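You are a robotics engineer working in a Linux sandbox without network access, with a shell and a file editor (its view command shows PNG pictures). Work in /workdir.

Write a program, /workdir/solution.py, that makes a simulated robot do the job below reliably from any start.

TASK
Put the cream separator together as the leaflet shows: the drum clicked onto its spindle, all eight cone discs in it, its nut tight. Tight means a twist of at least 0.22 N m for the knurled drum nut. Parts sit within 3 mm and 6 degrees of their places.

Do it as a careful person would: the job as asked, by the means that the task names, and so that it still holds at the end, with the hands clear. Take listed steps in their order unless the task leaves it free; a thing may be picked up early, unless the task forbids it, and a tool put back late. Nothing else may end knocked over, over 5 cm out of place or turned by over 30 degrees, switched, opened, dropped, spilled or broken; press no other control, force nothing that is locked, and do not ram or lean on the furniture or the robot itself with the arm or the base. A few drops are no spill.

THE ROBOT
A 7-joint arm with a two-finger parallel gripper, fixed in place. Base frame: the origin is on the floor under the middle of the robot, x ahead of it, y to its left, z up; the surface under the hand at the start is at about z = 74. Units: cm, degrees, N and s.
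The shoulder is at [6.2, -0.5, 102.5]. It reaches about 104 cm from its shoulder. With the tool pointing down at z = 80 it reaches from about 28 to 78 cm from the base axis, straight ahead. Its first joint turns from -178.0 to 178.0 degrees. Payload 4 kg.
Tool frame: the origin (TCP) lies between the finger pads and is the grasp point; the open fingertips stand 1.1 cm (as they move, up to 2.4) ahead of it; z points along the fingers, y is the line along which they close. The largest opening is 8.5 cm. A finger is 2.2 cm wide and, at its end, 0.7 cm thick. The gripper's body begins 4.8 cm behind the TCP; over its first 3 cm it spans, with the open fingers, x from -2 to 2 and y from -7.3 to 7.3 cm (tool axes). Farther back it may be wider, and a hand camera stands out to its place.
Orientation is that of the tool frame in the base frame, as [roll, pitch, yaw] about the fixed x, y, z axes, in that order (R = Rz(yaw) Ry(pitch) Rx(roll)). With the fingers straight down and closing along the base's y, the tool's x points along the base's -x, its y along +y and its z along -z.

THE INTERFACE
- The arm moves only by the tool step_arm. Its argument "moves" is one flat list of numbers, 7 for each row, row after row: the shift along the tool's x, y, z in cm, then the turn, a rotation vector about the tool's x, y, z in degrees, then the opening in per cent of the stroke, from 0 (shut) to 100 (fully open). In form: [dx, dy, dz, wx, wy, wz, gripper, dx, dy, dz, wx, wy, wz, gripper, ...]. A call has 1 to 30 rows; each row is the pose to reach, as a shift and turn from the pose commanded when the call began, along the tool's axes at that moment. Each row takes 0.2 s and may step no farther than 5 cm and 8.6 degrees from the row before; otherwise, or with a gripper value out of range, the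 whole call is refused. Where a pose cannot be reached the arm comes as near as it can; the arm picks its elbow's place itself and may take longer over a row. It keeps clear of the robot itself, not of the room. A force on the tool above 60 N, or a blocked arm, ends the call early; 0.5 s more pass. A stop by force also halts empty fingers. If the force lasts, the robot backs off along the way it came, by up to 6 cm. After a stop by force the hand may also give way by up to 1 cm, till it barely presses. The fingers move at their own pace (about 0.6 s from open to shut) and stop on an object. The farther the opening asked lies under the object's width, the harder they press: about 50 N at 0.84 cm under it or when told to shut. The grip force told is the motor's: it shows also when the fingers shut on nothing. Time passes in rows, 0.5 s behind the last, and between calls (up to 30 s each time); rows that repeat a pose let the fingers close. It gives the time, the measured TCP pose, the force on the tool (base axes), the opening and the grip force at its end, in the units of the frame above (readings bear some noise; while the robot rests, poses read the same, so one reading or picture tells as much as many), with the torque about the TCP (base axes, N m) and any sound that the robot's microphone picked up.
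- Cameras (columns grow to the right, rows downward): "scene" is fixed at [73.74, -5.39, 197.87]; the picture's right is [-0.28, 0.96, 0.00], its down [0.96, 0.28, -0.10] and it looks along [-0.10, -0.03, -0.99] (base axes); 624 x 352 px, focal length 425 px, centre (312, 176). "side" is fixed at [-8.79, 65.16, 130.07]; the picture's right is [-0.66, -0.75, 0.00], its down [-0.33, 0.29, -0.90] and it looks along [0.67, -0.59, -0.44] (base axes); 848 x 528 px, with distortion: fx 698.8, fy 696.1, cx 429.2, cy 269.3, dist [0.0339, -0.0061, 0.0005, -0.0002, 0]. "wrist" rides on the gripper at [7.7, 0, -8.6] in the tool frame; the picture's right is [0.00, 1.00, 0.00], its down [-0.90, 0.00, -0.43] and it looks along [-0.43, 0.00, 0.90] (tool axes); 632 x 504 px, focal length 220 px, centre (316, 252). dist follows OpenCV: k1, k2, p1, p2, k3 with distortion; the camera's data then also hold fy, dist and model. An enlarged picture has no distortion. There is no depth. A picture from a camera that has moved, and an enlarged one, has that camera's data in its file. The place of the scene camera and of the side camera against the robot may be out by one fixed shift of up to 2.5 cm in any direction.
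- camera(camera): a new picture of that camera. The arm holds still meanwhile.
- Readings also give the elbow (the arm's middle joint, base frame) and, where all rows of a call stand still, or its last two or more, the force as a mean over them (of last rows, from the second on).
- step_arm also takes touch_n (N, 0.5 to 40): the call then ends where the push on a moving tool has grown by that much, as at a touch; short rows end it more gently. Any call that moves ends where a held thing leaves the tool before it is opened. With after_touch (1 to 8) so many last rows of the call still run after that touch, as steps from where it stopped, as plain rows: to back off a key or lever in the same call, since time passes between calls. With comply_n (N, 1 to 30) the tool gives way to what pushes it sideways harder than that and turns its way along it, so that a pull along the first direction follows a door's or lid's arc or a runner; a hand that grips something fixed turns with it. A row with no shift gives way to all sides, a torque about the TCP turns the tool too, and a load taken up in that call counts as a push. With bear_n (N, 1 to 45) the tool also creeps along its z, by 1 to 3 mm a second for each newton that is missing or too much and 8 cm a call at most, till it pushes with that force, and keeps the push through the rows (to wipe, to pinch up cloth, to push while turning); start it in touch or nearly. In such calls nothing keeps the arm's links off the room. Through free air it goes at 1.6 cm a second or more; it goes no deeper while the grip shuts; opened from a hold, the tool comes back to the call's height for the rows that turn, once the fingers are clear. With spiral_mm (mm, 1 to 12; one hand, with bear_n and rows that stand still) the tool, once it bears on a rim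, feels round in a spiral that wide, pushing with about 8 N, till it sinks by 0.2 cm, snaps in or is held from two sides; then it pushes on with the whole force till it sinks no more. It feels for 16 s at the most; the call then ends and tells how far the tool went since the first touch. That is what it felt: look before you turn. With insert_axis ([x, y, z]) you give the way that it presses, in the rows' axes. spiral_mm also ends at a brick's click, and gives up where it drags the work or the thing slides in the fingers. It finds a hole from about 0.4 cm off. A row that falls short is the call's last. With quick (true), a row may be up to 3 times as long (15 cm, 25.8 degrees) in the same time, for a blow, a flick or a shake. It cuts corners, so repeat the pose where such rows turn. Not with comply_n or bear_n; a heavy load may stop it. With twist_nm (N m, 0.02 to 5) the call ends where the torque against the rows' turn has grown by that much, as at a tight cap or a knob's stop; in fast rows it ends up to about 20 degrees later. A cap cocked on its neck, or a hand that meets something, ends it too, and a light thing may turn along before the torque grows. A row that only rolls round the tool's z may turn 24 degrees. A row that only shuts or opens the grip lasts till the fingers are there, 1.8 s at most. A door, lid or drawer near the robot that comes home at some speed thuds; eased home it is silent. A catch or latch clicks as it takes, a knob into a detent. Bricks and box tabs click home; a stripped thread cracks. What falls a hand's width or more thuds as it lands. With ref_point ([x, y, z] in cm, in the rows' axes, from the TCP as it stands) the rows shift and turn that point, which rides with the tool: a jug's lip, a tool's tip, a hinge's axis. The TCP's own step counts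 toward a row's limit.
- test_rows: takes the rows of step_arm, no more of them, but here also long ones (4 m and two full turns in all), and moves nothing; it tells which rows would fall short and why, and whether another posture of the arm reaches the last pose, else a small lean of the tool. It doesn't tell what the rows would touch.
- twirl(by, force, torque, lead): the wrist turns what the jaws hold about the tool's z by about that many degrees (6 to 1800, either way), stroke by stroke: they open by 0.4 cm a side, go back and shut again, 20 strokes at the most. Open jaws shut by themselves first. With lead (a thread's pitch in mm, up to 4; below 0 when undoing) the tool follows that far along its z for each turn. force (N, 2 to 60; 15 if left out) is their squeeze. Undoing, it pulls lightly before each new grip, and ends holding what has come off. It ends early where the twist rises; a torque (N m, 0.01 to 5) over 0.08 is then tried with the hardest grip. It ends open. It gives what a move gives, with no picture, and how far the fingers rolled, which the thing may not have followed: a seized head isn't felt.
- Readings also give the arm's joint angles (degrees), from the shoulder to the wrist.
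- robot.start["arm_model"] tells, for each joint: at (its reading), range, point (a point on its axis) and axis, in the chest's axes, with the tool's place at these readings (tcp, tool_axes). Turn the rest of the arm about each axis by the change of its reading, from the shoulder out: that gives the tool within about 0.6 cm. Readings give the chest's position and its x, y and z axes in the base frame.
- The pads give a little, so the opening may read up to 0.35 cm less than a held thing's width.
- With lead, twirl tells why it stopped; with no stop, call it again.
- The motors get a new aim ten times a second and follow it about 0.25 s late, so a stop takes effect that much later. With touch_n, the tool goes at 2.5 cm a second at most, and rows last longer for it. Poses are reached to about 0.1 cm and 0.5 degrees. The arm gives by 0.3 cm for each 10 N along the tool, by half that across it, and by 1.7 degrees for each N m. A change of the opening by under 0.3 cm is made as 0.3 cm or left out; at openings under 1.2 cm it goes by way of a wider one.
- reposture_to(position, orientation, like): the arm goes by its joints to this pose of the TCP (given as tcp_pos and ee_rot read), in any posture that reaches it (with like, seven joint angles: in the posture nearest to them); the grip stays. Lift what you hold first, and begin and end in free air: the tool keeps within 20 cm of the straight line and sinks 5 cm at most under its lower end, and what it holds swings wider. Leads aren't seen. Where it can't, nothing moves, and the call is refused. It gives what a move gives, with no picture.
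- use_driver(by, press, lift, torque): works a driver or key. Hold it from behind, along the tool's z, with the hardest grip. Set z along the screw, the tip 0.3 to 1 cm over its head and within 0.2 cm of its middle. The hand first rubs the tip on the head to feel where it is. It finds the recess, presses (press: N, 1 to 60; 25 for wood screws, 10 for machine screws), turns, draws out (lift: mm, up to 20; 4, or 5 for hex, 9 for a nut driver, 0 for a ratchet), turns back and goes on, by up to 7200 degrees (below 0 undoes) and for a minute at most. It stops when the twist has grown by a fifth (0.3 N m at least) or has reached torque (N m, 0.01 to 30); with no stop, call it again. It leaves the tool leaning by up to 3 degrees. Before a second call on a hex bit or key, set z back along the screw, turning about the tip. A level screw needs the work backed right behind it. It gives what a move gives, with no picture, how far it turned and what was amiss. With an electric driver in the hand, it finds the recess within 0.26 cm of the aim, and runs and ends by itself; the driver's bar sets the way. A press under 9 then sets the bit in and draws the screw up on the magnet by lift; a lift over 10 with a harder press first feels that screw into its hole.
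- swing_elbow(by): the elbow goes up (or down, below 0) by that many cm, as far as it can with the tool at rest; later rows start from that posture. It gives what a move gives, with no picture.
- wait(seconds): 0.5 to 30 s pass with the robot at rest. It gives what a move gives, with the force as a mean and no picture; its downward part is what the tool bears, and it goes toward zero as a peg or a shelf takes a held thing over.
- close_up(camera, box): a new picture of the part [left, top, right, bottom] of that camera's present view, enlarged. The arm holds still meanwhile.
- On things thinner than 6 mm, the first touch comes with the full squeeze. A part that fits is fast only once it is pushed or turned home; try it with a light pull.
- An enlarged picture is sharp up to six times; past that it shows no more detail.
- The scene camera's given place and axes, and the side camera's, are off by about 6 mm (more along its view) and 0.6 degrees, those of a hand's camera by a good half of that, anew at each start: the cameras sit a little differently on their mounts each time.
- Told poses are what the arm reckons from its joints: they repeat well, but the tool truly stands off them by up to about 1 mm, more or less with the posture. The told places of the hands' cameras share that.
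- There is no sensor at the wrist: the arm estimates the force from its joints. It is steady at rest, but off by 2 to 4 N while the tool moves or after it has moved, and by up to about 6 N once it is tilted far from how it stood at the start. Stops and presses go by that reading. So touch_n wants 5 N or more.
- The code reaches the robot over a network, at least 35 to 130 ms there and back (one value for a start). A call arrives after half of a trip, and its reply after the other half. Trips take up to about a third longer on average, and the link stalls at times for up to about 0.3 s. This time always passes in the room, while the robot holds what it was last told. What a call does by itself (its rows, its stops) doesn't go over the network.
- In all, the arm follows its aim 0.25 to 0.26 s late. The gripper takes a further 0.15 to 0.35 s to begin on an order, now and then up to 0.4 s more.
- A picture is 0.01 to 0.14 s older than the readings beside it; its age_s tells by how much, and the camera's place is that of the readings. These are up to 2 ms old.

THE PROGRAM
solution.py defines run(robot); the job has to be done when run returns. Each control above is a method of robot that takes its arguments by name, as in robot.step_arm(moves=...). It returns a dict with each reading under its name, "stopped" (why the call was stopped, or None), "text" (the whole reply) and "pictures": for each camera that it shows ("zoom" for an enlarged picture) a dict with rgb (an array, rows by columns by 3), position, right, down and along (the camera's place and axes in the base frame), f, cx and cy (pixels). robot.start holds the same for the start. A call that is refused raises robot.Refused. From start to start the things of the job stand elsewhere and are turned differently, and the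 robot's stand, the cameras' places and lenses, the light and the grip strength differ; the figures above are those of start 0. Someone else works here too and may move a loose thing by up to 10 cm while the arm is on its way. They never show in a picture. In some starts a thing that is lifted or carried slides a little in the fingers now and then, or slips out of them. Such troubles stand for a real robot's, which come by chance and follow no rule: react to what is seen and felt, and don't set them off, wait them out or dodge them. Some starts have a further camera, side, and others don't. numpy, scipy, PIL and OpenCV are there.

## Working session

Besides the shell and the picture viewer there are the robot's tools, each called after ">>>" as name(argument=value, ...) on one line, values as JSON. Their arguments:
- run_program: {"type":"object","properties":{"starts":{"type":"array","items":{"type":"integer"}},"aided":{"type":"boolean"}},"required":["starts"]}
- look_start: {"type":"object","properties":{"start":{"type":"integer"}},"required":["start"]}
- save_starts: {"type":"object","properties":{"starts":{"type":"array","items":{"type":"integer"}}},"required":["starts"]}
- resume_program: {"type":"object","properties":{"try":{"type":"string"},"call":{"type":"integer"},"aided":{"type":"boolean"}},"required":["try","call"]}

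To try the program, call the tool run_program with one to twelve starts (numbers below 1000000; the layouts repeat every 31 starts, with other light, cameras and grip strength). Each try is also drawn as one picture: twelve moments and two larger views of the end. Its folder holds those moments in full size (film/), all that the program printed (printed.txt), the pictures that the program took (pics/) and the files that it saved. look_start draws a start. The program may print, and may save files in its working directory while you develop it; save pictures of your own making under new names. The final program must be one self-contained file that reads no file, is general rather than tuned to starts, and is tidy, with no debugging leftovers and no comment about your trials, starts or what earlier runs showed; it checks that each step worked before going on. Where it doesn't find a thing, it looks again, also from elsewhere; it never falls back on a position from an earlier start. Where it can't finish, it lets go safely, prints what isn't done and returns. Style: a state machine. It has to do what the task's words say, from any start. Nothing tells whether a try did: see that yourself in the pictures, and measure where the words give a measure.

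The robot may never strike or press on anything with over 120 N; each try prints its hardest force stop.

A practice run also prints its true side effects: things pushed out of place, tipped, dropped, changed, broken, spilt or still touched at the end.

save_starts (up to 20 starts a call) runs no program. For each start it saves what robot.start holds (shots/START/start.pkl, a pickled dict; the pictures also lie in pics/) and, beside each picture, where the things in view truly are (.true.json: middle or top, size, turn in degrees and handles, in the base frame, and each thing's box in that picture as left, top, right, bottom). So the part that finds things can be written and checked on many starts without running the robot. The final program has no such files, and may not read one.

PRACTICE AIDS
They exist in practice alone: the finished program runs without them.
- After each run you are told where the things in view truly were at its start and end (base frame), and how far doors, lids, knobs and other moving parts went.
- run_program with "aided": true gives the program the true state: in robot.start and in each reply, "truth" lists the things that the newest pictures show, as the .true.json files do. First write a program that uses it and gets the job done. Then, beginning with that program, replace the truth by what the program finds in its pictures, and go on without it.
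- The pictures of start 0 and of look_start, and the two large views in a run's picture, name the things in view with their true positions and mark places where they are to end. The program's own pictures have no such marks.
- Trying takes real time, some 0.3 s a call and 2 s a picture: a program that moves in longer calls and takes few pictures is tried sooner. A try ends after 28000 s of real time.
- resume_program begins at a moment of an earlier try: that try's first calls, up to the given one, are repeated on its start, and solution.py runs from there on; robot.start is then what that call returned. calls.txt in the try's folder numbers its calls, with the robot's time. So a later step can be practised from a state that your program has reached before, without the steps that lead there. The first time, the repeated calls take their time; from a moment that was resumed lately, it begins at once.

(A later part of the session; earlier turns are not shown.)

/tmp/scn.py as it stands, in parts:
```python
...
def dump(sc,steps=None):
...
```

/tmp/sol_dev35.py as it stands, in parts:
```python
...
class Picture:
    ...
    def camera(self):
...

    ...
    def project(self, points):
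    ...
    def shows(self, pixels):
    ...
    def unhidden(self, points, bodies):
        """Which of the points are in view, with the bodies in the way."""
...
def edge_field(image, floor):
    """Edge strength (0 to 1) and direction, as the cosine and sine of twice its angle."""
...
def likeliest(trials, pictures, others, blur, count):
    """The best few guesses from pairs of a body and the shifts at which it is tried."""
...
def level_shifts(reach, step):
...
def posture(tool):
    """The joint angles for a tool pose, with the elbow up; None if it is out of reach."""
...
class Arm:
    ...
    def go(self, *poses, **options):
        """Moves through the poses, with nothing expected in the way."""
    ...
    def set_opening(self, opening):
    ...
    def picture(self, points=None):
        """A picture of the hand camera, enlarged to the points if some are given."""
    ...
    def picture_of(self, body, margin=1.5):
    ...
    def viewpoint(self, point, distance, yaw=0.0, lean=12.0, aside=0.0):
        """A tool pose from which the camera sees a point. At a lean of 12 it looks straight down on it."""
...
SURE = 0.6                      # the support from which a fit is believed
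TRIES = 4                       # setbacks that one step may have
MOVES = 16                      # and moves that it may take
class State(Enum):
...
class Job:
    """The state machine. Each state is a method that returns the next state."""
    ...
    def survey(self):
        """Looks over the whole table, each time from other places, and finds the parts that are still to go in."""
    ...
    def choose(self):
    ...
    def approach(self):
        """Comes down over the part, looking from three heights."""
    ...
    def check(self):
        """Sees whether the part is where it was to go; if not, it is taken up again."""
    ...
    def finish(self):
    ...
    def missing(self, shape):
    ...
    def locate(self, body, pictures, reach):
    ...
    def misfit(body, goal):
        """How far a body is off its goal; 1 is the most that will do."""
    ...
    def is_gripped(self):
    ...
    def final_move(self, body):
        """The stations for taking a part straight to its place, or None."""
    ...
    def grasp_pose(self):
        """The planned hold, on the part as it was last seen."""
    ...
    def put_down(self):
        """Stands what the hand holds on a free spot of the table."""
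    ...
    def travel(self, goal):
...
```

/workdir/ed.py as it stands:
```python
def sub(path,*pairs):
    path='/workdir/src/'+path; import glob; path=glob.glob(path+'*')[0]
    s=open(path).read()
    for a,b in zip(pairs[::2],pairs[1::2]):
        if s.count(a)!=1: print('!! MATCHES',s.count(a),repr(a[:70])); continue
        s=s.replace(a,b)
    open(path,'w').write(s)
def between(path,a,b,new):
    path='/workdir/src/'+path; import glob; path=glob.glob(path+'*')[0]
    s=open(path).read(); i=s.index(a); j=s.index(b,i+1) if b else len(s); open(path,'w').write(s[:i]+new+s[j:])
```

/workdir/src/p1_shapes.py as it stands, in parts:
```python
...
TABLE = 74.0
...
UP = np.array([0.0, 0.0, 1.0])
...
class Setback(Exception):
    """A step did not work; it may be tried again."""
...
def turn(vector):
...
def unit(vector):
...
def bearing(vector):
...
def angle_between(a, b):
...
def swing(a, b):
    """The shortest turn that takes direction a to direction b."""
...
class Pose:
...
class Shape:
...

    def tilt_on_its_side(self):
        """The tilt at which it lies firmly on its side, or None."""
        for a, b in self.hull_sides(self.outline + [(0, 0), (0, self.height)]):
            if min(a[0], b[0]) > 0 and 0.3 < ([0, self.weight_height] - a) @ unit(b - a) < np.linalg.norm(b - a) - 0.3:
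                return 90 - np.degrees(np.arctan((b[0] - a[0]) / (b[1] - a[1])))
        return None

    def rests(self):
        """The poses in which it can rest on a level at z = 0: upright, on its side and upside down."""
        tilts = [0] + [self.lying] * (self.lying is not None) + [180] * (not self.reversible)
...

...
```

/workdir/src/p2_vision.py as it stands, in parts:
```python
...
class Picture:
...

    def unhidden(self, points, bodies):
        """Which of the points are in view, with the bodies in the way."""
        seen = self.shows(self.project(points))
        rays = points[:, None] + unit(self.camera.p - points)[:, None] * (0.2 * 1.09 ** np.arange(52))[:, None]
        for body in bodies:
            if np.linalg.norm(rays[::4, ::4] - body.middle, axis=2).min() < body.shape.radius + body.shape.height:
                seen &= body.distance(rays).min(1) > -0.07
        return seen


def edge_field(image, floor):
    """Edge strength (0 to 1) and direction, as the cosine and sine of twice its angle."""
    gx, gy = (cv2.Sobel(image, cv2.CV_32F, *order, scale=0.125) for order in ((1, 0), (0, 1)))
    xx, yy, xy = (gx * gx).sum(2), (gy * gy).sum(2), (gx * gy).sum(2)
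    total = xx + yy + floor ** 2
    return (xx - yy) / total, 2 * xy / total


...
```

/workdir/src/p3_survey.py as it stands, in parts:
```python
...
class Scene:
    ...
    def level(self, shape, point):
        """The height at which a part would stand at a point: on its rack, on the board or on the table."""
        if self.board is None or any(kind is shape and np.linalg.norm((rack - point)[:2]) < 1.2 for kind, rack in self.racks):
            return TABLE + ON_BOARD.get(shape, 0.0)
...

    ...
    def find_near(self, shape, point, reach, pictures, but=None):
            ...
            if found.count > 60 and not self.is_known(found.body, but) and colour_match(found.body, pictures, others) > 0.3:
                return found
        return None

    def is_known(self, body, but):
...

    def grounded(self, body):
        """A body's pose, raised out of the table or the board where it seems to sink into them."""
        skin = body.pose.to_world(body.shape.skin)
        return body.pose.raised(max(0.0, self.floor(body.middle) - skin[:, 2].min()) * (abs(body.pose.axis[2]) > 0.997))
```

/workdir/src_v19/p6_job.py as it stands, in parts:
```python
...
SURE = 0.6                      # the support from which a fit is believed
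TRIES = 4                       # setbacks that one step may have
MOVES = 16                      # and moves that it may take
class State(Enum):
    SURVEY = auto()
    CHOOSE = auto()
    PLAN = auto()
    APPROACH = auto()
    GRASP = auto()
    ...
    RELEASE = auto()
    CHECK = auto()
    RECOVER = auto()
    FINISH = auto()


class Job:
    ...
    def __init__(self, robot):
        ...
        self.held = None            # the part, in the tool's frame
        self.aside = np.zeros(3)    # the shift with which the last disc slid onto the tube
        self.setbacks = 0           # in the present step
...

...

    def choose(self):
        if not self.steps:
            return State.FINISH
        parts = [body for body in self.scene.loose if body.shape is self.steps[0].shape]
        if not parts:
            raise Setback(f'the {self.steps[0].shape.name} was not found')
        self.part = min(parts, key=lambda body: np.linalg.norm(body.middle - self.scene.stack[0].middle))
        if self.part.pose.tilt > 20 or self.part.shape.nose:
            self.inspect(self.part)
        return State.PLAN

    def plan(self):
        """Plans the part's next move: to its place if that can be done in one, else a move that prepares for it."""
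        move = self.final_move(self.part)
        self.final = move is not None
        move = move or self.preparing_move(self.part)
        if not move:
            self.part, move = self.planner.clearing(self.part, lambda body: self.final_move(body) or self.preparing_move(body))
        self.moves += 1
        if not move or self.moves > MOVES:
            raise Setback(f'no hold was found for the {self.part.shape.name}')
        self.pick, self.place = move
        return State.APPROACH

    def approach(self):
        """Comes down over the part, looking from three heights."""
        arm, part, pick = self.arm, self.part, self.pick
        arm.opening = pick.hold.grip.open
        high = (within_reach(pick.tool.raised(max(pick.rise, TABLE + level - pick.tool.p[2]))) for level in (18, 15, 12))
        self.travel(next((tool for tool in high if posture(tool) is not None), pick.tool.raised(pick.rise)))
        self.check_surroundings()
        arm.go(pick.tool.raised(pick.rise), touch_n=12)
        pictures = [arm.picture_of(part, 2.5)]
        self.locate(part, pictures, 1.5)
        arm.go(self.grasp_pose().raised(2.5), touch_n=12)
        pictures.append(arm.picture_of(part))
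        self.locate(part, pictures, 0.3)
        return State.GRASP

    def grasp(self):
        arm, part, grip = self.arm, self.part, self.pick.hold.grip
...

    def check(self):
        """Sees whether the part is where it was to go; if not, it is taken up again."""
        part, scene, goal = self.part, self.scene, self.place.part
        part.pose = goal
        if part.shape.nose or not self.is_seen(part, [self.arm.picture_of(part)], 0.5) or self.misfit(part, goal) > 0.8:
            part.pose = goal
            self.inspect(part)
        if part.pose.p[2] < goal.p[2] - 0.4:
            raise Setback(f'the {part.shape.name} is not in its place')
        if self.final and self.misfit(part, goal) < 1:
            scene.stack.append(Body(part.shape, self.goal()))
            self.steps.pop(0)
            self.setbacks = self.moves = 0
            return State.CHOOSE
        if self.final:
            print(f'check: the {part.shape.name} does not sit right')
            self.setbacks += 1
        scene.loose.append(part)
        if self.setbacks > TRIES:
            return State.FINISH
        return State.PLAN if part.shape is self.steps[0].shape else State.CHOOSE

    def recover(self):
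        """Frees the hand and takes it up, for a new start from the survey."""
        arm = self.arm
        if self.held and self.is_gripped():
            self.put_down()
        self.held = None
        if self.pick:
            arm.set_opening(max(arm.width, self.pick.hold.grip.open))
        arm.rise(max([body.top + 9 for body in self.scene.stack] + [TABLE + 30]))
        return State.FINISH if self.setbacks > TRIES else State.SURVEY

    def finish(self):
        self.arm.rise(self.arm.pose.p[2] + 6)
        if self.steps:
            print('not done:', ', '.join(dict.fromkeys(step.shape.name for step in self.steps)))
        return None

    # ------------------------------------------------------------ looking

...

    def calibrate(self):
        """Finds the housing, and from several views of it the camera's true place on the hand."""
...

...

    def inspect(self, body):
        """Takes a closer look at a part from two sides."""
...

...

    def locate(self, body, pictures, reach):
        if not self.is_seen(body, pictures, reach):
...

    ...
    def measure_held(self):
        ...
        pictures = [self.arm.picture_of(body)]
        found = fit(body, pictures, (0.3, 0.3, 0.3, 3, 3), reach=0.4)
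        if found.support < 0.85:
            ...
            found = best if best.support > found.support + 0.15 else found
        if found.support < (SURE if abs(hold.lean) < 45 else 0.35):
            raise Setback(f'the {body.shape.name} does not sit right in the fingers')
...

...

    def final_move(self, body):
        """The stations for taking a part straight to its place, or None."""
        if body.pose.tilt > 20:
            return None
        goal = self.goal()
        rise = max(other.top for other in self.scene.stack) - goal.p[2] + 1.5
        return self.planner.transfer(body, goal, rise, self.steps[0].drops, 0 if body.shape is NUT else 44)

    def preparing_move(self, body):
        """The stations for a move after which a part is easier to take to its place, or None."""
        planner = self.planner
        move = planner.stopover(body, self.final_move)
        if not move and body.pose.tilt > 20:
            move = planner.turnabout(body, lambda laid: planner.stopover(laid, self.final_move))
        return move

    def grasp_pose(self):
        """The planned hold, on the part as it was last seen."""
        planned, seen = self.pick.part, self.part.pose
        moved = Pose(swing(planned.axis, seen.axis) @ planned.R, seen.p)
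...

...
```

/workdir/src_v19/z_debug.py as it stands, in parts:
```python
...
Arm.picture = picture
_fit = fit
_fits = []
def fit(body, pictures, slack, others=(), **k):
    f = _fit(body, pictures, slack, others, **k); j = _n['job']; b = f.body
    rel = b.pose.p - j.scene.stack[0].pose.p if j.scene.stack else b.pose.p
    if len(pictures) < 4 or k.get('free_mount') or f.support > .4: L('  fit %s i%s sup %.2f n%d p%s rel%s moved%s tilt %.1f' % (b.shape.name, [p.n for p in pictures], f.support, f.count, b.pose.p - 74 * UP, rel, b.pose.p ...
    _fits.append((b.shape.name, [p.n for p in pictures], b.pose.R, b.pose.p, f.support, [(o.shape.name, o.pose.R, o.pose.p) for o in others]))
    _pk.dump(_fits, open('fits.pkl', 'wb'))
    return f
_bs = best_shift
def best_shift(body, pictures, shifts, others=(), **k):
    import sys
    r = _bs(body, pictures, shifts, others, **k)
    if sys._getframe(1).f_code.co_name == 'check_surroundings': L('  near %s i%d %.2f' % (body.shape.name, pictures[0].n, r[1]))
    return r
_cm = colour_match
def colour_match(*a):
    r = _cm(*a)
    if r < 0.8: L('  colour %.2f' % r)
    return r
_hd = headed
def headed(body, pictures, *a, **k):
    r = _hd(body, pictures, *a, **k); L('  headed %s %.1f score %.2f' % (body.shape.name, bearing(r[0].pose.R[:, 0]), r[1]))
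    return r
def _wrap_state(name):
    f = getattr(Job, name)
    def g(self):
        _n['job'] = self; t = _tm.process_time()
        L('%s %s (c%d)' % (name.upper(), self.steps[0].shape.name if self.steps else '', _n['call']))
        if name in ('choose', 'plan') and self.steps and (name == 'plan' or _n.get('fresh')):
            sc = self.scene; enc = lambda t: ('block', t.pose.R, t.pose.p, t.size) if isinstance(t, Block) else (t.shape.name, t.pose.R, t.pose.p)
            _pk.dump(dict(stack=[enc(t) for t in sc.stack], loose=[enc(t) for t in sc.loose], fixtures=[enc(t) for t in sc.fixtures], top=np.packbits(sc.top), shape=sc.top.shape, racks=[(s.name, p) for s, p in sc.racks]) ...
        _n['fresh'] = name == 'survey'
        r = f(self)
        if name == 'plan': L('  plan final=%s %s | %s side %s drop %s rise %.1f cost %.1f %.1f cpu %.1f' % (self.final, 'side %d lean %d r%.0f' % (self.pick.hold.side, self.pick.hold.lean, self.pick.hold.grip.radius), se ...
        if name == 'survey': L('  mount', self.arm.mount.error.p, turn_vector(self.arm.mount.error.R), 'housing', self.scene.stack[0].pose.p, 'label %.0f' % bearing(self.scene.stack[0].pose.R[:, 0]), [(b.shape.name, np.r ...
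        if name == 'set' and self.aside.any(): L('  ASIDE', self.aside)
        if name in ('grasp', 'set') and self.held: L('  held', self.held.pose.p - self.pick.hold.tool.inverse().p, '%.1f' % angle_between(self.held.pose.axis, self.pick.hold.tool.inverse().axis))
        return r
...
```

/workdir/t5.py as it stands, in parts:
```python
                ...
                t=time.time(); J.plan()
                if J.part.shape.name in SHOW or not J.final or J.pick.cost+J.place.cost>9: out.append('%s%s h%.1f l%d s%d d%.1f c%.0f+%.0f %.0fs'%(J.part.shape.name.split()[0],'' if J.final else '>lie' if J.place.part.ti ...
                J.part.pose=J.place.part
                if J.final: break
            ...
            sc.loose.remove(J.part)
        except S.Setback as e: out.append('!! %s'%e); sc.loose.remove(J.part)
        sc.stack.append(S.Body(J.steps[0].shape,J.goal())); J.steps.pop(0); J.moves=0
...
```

```bash
cd /workdir && python - <<'EOF'
from ed import *
between('p1',"    def tilt_on_its_side(self):","    def rests(self):",'''    def tilt_on_its_side(self):
        """The tilt at which it lies most firmly on its side, or None."""
        margin, tilt = max(
            (min((weight - a) @ unit(b - a), (weight - b) @ unit(a - b)), 90 - np.degrees(np.arctan((b - a)[0] / (b - a)[1])))
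            for a, b in self.hull_sides(self.outline + [(0, 0), (0, self.height)])
            for weight in [np.array([0, self.weight_height])] if a[1] != b[1] and min(a[0], b[0]) > 0)
        return tilt if margin > 0.3 else None

''')
between('p2',"    def unhidden(self, points, bodies):","def edge_field(",'''    def unhidden(self, points, bodies):
        """Which of the points are in view, with the bodies in the way."""
        return self.shows(self.project(points)) & in_sight(points, self.camera.p, bodies)


def in_sight(points, eye, bodies):
    """Which of the points none of the bodies hides from an eye."""
    seen = np.ones(len(points), bool)
    rays = points[:, None] + unit(eye - points)[:, None] * (0.2 * 1.09 ** np.arange(52))[:, None]
    for body in bodies:
        if np.linalg.norm(rays[::4, ::4] - body.middle, axis=2).min() < body.shape.radius + body.shape.height:
            seen &= body.distance(rays).min(1) > -0.07
    return seen


''')
between('p3',"    def grounded(self, body):",None,'''    def grounded(self, body):
        """A body's pose, made exact if it seems to rest on the table or the board."""
        for rest in body.shape.rests():
            pose = upright(0, 0, self.floor(body.middle), bearing(body.pose.axis)) * rest
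            pose = Pose(swing(body.pose.axis, pose.axis) @ body.pose.R, pose.p)
            shift = body.middle - Body(body.shape, pose).middle
            if angle_between(pose.axis, body.pose.axis) < 3.5 and abs(shift[2]) < 0.35:
                return pose.shifted(shift * [1, 1, 0])
        return body.pose

    def is_racked(self, shape, point):
        return any(kind is shape and np.linalg.norm((rack - point)[:2]) < 1.2 for kind, rack in self.racks)
''')
sub('p3',"if self.board is None or any(kind is shape and np.linalg.norm((rack - point)[:2]) < 1.2 for kind, rack in self.racks):","if self.board is None or self.is_racked(shape, point):",
"""                return found
        return None
""","""                return found
        return None
""")
sub('p6',"""    CHOOSE = auto()
""","""    CHOOSE = auto()
    SEARCH = auto()
""",
"""        self.aside = np.zeros(3)    #""","""        self.lost_at = None         # where it left the hand by mishap
        self.aside = np.zeros(3)    #""")
between('p6',"    def choose(self):","    def approach(self):",'''    def choose(self):
        """Takes the nearest part for the next step, and looks closely at it unless it stands as usual."""
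        if not self.steps:
            return State.FINISH
        shape = self.steps[0].shape
        if self.missing(shape):
            return State.SEARCH
        self.part = part = self.candidates()[0]
        if self.setbacks or shape.nose or part.pose.tilt > 20 or shape in ON_BOARD and not self.scene.is_racked(shape, part.middle):
            self.inspect(part)
        return State.PLAN

    def search(self):
        """Looks for a part that the survey did not show: in its place, where it fell and where something unknown lies."""
        scene, shape, goal = self.scene, self.steps[0].shape, self.goal()
        part = Body(shape, goal)
        places = [np.array([*blob.mean(0), TABLE + 1]) for blob in scene.strays()[:3]]
        if self.lost_at is not None:
            places = [goal.p, np.array([*self.lost_at[:2], TABLE + 1]), *places]
        for place in places:
            pictures = self.views(place + circle(SEARCH_REACH + shape.radius, shape.height / 2, np.arange(0, 360, 20)))
            if place is goal.p and self.is_seen(part, pictures, 0.5, 0.8) and part.pose.p[2] > goal.p[2] - 0.3:
                self.part = part
                return self.judge(pictures)
            found = scene.find_near(shape, place, SEARCH_REACH, pictures)
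            if found and found.support > 0.7:
                scene.loose.append(found.body)
                return State.CHOOSE
        raise Setback(f'the {shape.name} was not found')

    def plan(self):
        """Plans the next move: of a part to its place if that can be done in one, else one that prepares for it."""
        self.moves += 1
        for part in [self.part] + [body for body in self.candidates() if body is not self.part]:
            move = self.final_move(part)
            self.final = move is not None
            move = move or self.preparing_move(part)
            if not move:
                part, move = self.planner.clearing(part, lambda body: self.final_move(body) or self.preparing_move(body))
            if move and self.moves <= MOVES:
                self.part, (self.pick, self.place) = part, move
                return State.APPROACH
        raise Setback(f'no hold was found for the {self.part.shape.name}')

''')
between('p6',"    def check(self):","    def finish(self):",'''    def check(self):
        """Sees whether the part is where it was to go."""
        part, goal = self.part, self.place.rest
        part.pose = goal
        if part.shape.nose or not self.is_seen(part, [self.arm.picture_of(part)], 0.5) or self.misfit(part, goal) > 0.8:
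            part.pose = goal
            self.inspect(part)
        if self.final:
            return self.judge()
        self.scene.loose.append(part)
        return State.PLAN if part.shape is self.steps[0].shape else State.CHOOSE

    def judge(self):
        """Ends the step if its part sits right; if not, the part is taken up again."""
        part, goal = self.part, self.goal()
        if self.scene.is_known(part, None):
            raise Setback(f'the {part.shape.name} is not in its place')
        if self.misfit(part, goal) < 1:
            self.scene.stack.append(Body(part.shape, goal))
            self.steps.pop(0)
            self.setbacks, self.moves, self.lost_at = 0, 0, None
            return State.CHOOSE
        print(f'check: the {part.shape.name} does not sit right')
        self.setbacks += 1
        self.scene.loose.append(part)
        return State.FINISH if self.setbacks > TRIES else State.PLAN

    def recover(self):
        """Frees the hand and takes it up, for a new start from the survey."""
        arm = self.arm
        if self.held:
            self.lost_at = (arm.pose * self.held.pose).p
            if self.is_gripped():
                self.put_down()
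        self.held = None
        if self.pick:
            arm.set_opening(max(arm.width, self.pick.hold.grip.open))
        arm.rise(max([body.top + 9 for body in self.scene.stack] + [TABLE + 30]))
        return State.FINISH if self.setbacks > TRIES else State.SURVEY

''')
sub('p6',"""                self.part = part
                return self.judge(pictures)
""","""                self.part = part
                self.inspect(part)
                return State.JUDGE
""","            return self.judge()\n","            return State.JUDGE\n","    CHECK = auto()\n","    CHECK = auto()\n    JUDGE = auto()\n",
"""    def calibrate(self):""","""    def candidates(self):
        \"\"\"The loose parts that the next step can use, the nearest first.\"\"\"
        parts = [body for body in self.scene.loose if body.shape is self.steps[0].shape]
        return sorted(parts, key=lambda body: np.linalg.norm(body.middle - self.scene.stack[0].middle))

    def calibrate(self):""",
"TRIES = 4 ","SEARCH_REACH = 7.0\nTRIES = 4 ")
between('p6',"    def inspect(self, body):","    def locate(",'''    def views(self, points, but=None):
        """Pictures of some points from the two sides from which the least of them is hidden."""
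        arm, middle, options = self.arm, points.mean(0), []
        for view in ((-20, 12, -18), (20, 12, 18), (0, -8, 0), (0, 32, 0)):
            tools = (arm.viewpoint(middle, points[:, 2].max() - middle[2] + far, *view) for far in range(24, 45, 4))
            for tool in tools:
                if posture(tool) is not None and hand_room([tool], arm.width, self.scene.things()) > 2:
                    seen = in_sight(points, (tool * arm.mount.pose).p, self.scene.bodies(but)).mean()
                    options.append((min(seen, 0.8), tool))
                    break
        pictures = []
        for _, tool in sorted(options, key=lambda option: -option[0])[:2]:
            self.travel(tool)
            pictures.append(arm.picture(points + 3.0 * unit(points - middle)))
        if not pictures:
            raise Setback('there is no room for a look')
        return pictures

    def inspect(self, body):
        """Takes a closer look at a part, which may lie otherwise than was thought."""
        pictures = self.views(body.pose.to_world(body.shape.skin), but=body)
        found = self.refit(body, pictures, 1.5)
        if found.support < 0.8:
            other = self.scene.find_near(body.shape, body.middle, 3.0, pictures, but=body)
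            if other and other.quality > found.quality + 0.03:
                body.pose = other.body.pose
        self.locate(body, pictures, 1.5)
        if body.shape.nose:
            body.pose = headed(body, pictures, self.scene.bodies(but=body))[0].pose

    def refit(self, body, pictures, reach):
        """The best fit of a resting body within reach of its pose."""
        others, first = self.scene.bodies(but=body), Body(body.shape, squared(body))
        yaws = (0, -3, 3, -6, 6, -10, 10) if 20 < body.pose.tilt < 160 and reach > 1 else (0,)
        trials = [(Body(body.shape, upright(0, 0, 0, yaw).about(body.middle) * first.pose), level_shifts(reach, 0.1)) for yaw in yaws]
        return best_fits([first, *likeliest(trials, pictures, others, 0.08, 3)], pictures, resting_slack(first), others)[0]

    def is_seen(self, body, pictures, reach, support=SURE):
        """Whether the pictures show a body near its pose, which is then corrected."""
        found = self.refit(body, pictures, reach)
        if (found.support < support - 0.15 * (body.pose.tilt > 20)
                or colour_match(found.body, pictures, self.scene.bodies(but=body)) < 0.3):
            return False
        body.pose = self.scene.grounded(found.body)
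        return True

''')
between('p6',"        found = fit(body, pictures, (0.3, 0.3, 0.3, 3, 3), reach=0.4)","        if found.support < (SURE if abs(hold.lean)",'''        slides = level_shifts(0.9, 0.1) @ hand.R.T[[0, 2, 1]]
        swings = [hand * Pose(turn([x, y, 0]), np.zeros(3)).about(hold.on_pad) * self.held.pose
                  for x in ((-6, -3, 0, 3, 6) if hold.grip.radius else (0,)) for y in range(-20, 21, 4)]
        guesses = likeliest([(Body(body.shape, pose), slides) for pose in swings], pictures, (), 0.07, 5)
        found, other = (best_fits(bodies, pictures, (0.3, 0.3, 0.3, 3, 3), reach=0.25)[0] for bodies in ([body], guesses))
        found = other if other.quality > found.quality + 0.04 else found
''')
between('p6',"    def final_move(self, body):","    def grasp_pose(self):",'''    def final_move(self, body):
        """The stations for taking a part straight to its place, or None."""
        if body.shape is DRUM and body.pose.tilt > 20:
            return None
        goal = self.goal()
        rise = max(other.top for other in self.scene.stack) - goal.p[2] + 1.5
        return next(self.planner.moves(body, [goal], rise, self.steps[0].drops, 0 if body.shape is NUT else 48), None)

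    def preparing_move(self, body):
        """The stations for a move after which a part is easier to take to its place, or None."""
        def stopover(moved):
            return self.planner.stopover(moved, self.final_move)

        def onward(moved):
            return self.final_move(moved) or stopover(moved)

        return stopover(body) or (self.planner.turnabout(body, onward) if body.pose.tilt > 20 else None)

''')
sub('z_debug',"""'side %d lean %d r%.0f' % (self.pick.hold.side, self.pick.hold.lean, self.pick.hold.grip.radius), self.place.part.p,""",
"""'%s side %d lean %d r%.0f h%.1f tilt %.0f>%.0f' % (self.part.shape.name, self.pick.hold.side, self.pick.hold.lean, self.pick.hold.grip.radius, self.pick.hold.grip.height, self.pick.part.tilt, self.place.part.tilt), self.place.part.p,""")
between('z_debug',"_fit = fit\n","_bs = best_shift",'''_fit = fit
_fits = []
_quiet = [0]
def _note(f, body, pictures, others, tag='fit'):
    j = _n['job']; b = f.body
    rel = b.pose.p - j.scene.stack[0].pose.p if j.scene.stack else b.pose.p
    L('  %s %s i%s sup %.2f q%.2f n%d p%s rel%s moved%s tilt %.1f' % (tag, b.shape.name, [p.n for p in pictures], f.support, f.quality, f.count, b.pose.p - 74 * UP, rel, b.pose.p - body.pose.p, b.pose.tilt))
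    _fits.append((b.shape.name, [p.n for p in pictures], b.pose.R, b.pose.p, f.support, [(o.shape.name, o.pose.R, o.pose.p) for o in others]))
    _pk.dump(_fits, open('fits.pkl', 'wb'))
def fit(body, pictures, slack, others=(), reach=0.4, **k):
    f = _fit(body, pictures, slack, others, reach, **k)
    if not _quiet[0] and (len(pictures) < 4 or k.get('free_mount') or f.support > .4): _note(f, body, pictures, others)
    return f
_bf = best_fits
def best_fits(guesses, pictures, slack, others=(), reach=0.3):
    import sys
    _quiet[0] += 1; r = _bf(guesses, pictures, slack, others, reach); _quiet[0] -= 1
    who = sys._getframe(1).f_code.co_name
    if who == 'refit': _note(r[0], guesses[0], pictures, others)
    elif who == '<genexpr>': _n.setdefault('mh', []).append((r[0], guesses[0], pictures))
    return r
_mh = Job.measure_held
def measure_held(self):
    _n['mh'] = []
    try: _mh(self)
    finally:
        if len(_n['mh']) == 2:
            (a, g, ps), (b, _, _) = _n['mh']; _note(b if b.quality > a.quality + 0.04 else a, g, ps, ())
            if b.quality > a.quality + 0.04: L('  SLID q %.2f -> %.2f' % (a.quality, b.quality), self.arm.pose.R.T @ (b.body.middle - g.middle))
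Job.measure_held = measure_held
_fn = Scene.find_near
def find_near(self, shape, point, reach, pictures, but=None):
    t = _tm.process_time(); r = _fn(self, shape, point, reach, pictures, but)
    if r: _note(r, Body(shape, upright(*point)), pictures, self.bodies(but), 'fit near %.0fs' % (_tm.process_time() - t))
    else: L('  nothing near', point)
    return r
Scene.find_near = find_near
''')
EOF
sed -i "s/J.part.pose=J.place.part/J.part.pose=J.place.rest/; s/'>lie' if J.place.part.tilt>20/'>tip%.0f'%J.place.part.tilt if J.place.rest.tilt<1<J.place.part.tilt else '>lie%.0f'%J.place.part.tilt if J.place.part.tilt>20/; s/except S.Setback as e: out.append('!! %s'%e); sc.loose.remove(J.part)/except S.Setback as e: out.append('!! %s'%e); sc.loose.remove(J.part)/" t5.py
N=1 python t5.py '019_start15/scene_c355*' '019_start20/scene_c405*' '019_start25/scene_c358*' & SHOW="cone disc,milk tank" python t5.py 19; wait
```

```text
019_start15/scene_c355* cone>lie180 h0.2 l180 s135 d0.0 c2+1 3s; cone>tip60 h0.2 l132 s270 d2.4 c6+24 1s [5s]
019_start20/scene_c405* cone>tip60 h0.2 l132 s195 d0.4 c7+20 1s [2s]
019_start25/scene_c358*  [1s]
19 drum>stop h7.2 l66 s180 d0.0 c5+8 0s; rubber h0.2 l40 s90 d1.8 c4+7 3s; cone h0.2 l24 s15 d1.0 c2+2 2s; cone h0.2 l0 s15 d3.4 c0+3 2s; cone h0.2 l8 s15 d2.6 c1+3 2s; cone h0.2 l0 s30 d2.2 c0+2 2s; cone h0.2 l8 s30 d1.4 c1+3 2s; cone h0.2 l0 s30 d1.0 c0+2 1s; cone h0.2 l16 s30 d0.6 c1+1 1s; cone h0.2 l0 s45 d0.2 c0+1 1s; milk h7.2 l40 s300 d0.0 c4+3 0s [20s]
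```

```bash
cd /workdir && ./build.sh && wc -l src/*.py solution.py && ls && cat build.sh
```

```text
1986 solution.py
    47 src/dev0.py
    28 src/dev1.py
   397 src/p1_shapes.py
   285 src/p2_vision.py
   350 src/p3_survey.py
   173 src/p4_arm.py
   225 src/p5_plan.py
   452 src/p6_job.py
   104 src/z_debug.py
  1986 solution.py
  4047 total
__pycache__
build.sh
cal0.npy
dev.py
drumax.npy
e1.py
ed.py
exp.py
lg.sh
m1.py
m2.py
m3.py
m4.py
m5.py
meas.py
mkexp.py
mont.py
pics
rl.py
runs
scenes
scn.py
shots
show.py
sm.py
solution.py
solution_keep.py
src
src_ctx2
src_v19
start0
t1.py
t10.py
t11.py
t12.py
t13.py
t2.py
t3.py
t4.py
t5.py
t6.py
t7.py
t8.py
t9.py
v
#!/bin/bash
# ./build.sh [final]
cd /workdir
if [ "$1" = final ]; then cat src/p[1-9]*.py > solution.py; else cat src/p[1-9]*.py src/z_debug.py > solution.py; fi
python3 -m py_compile solution.py && wc -l solution.py
```

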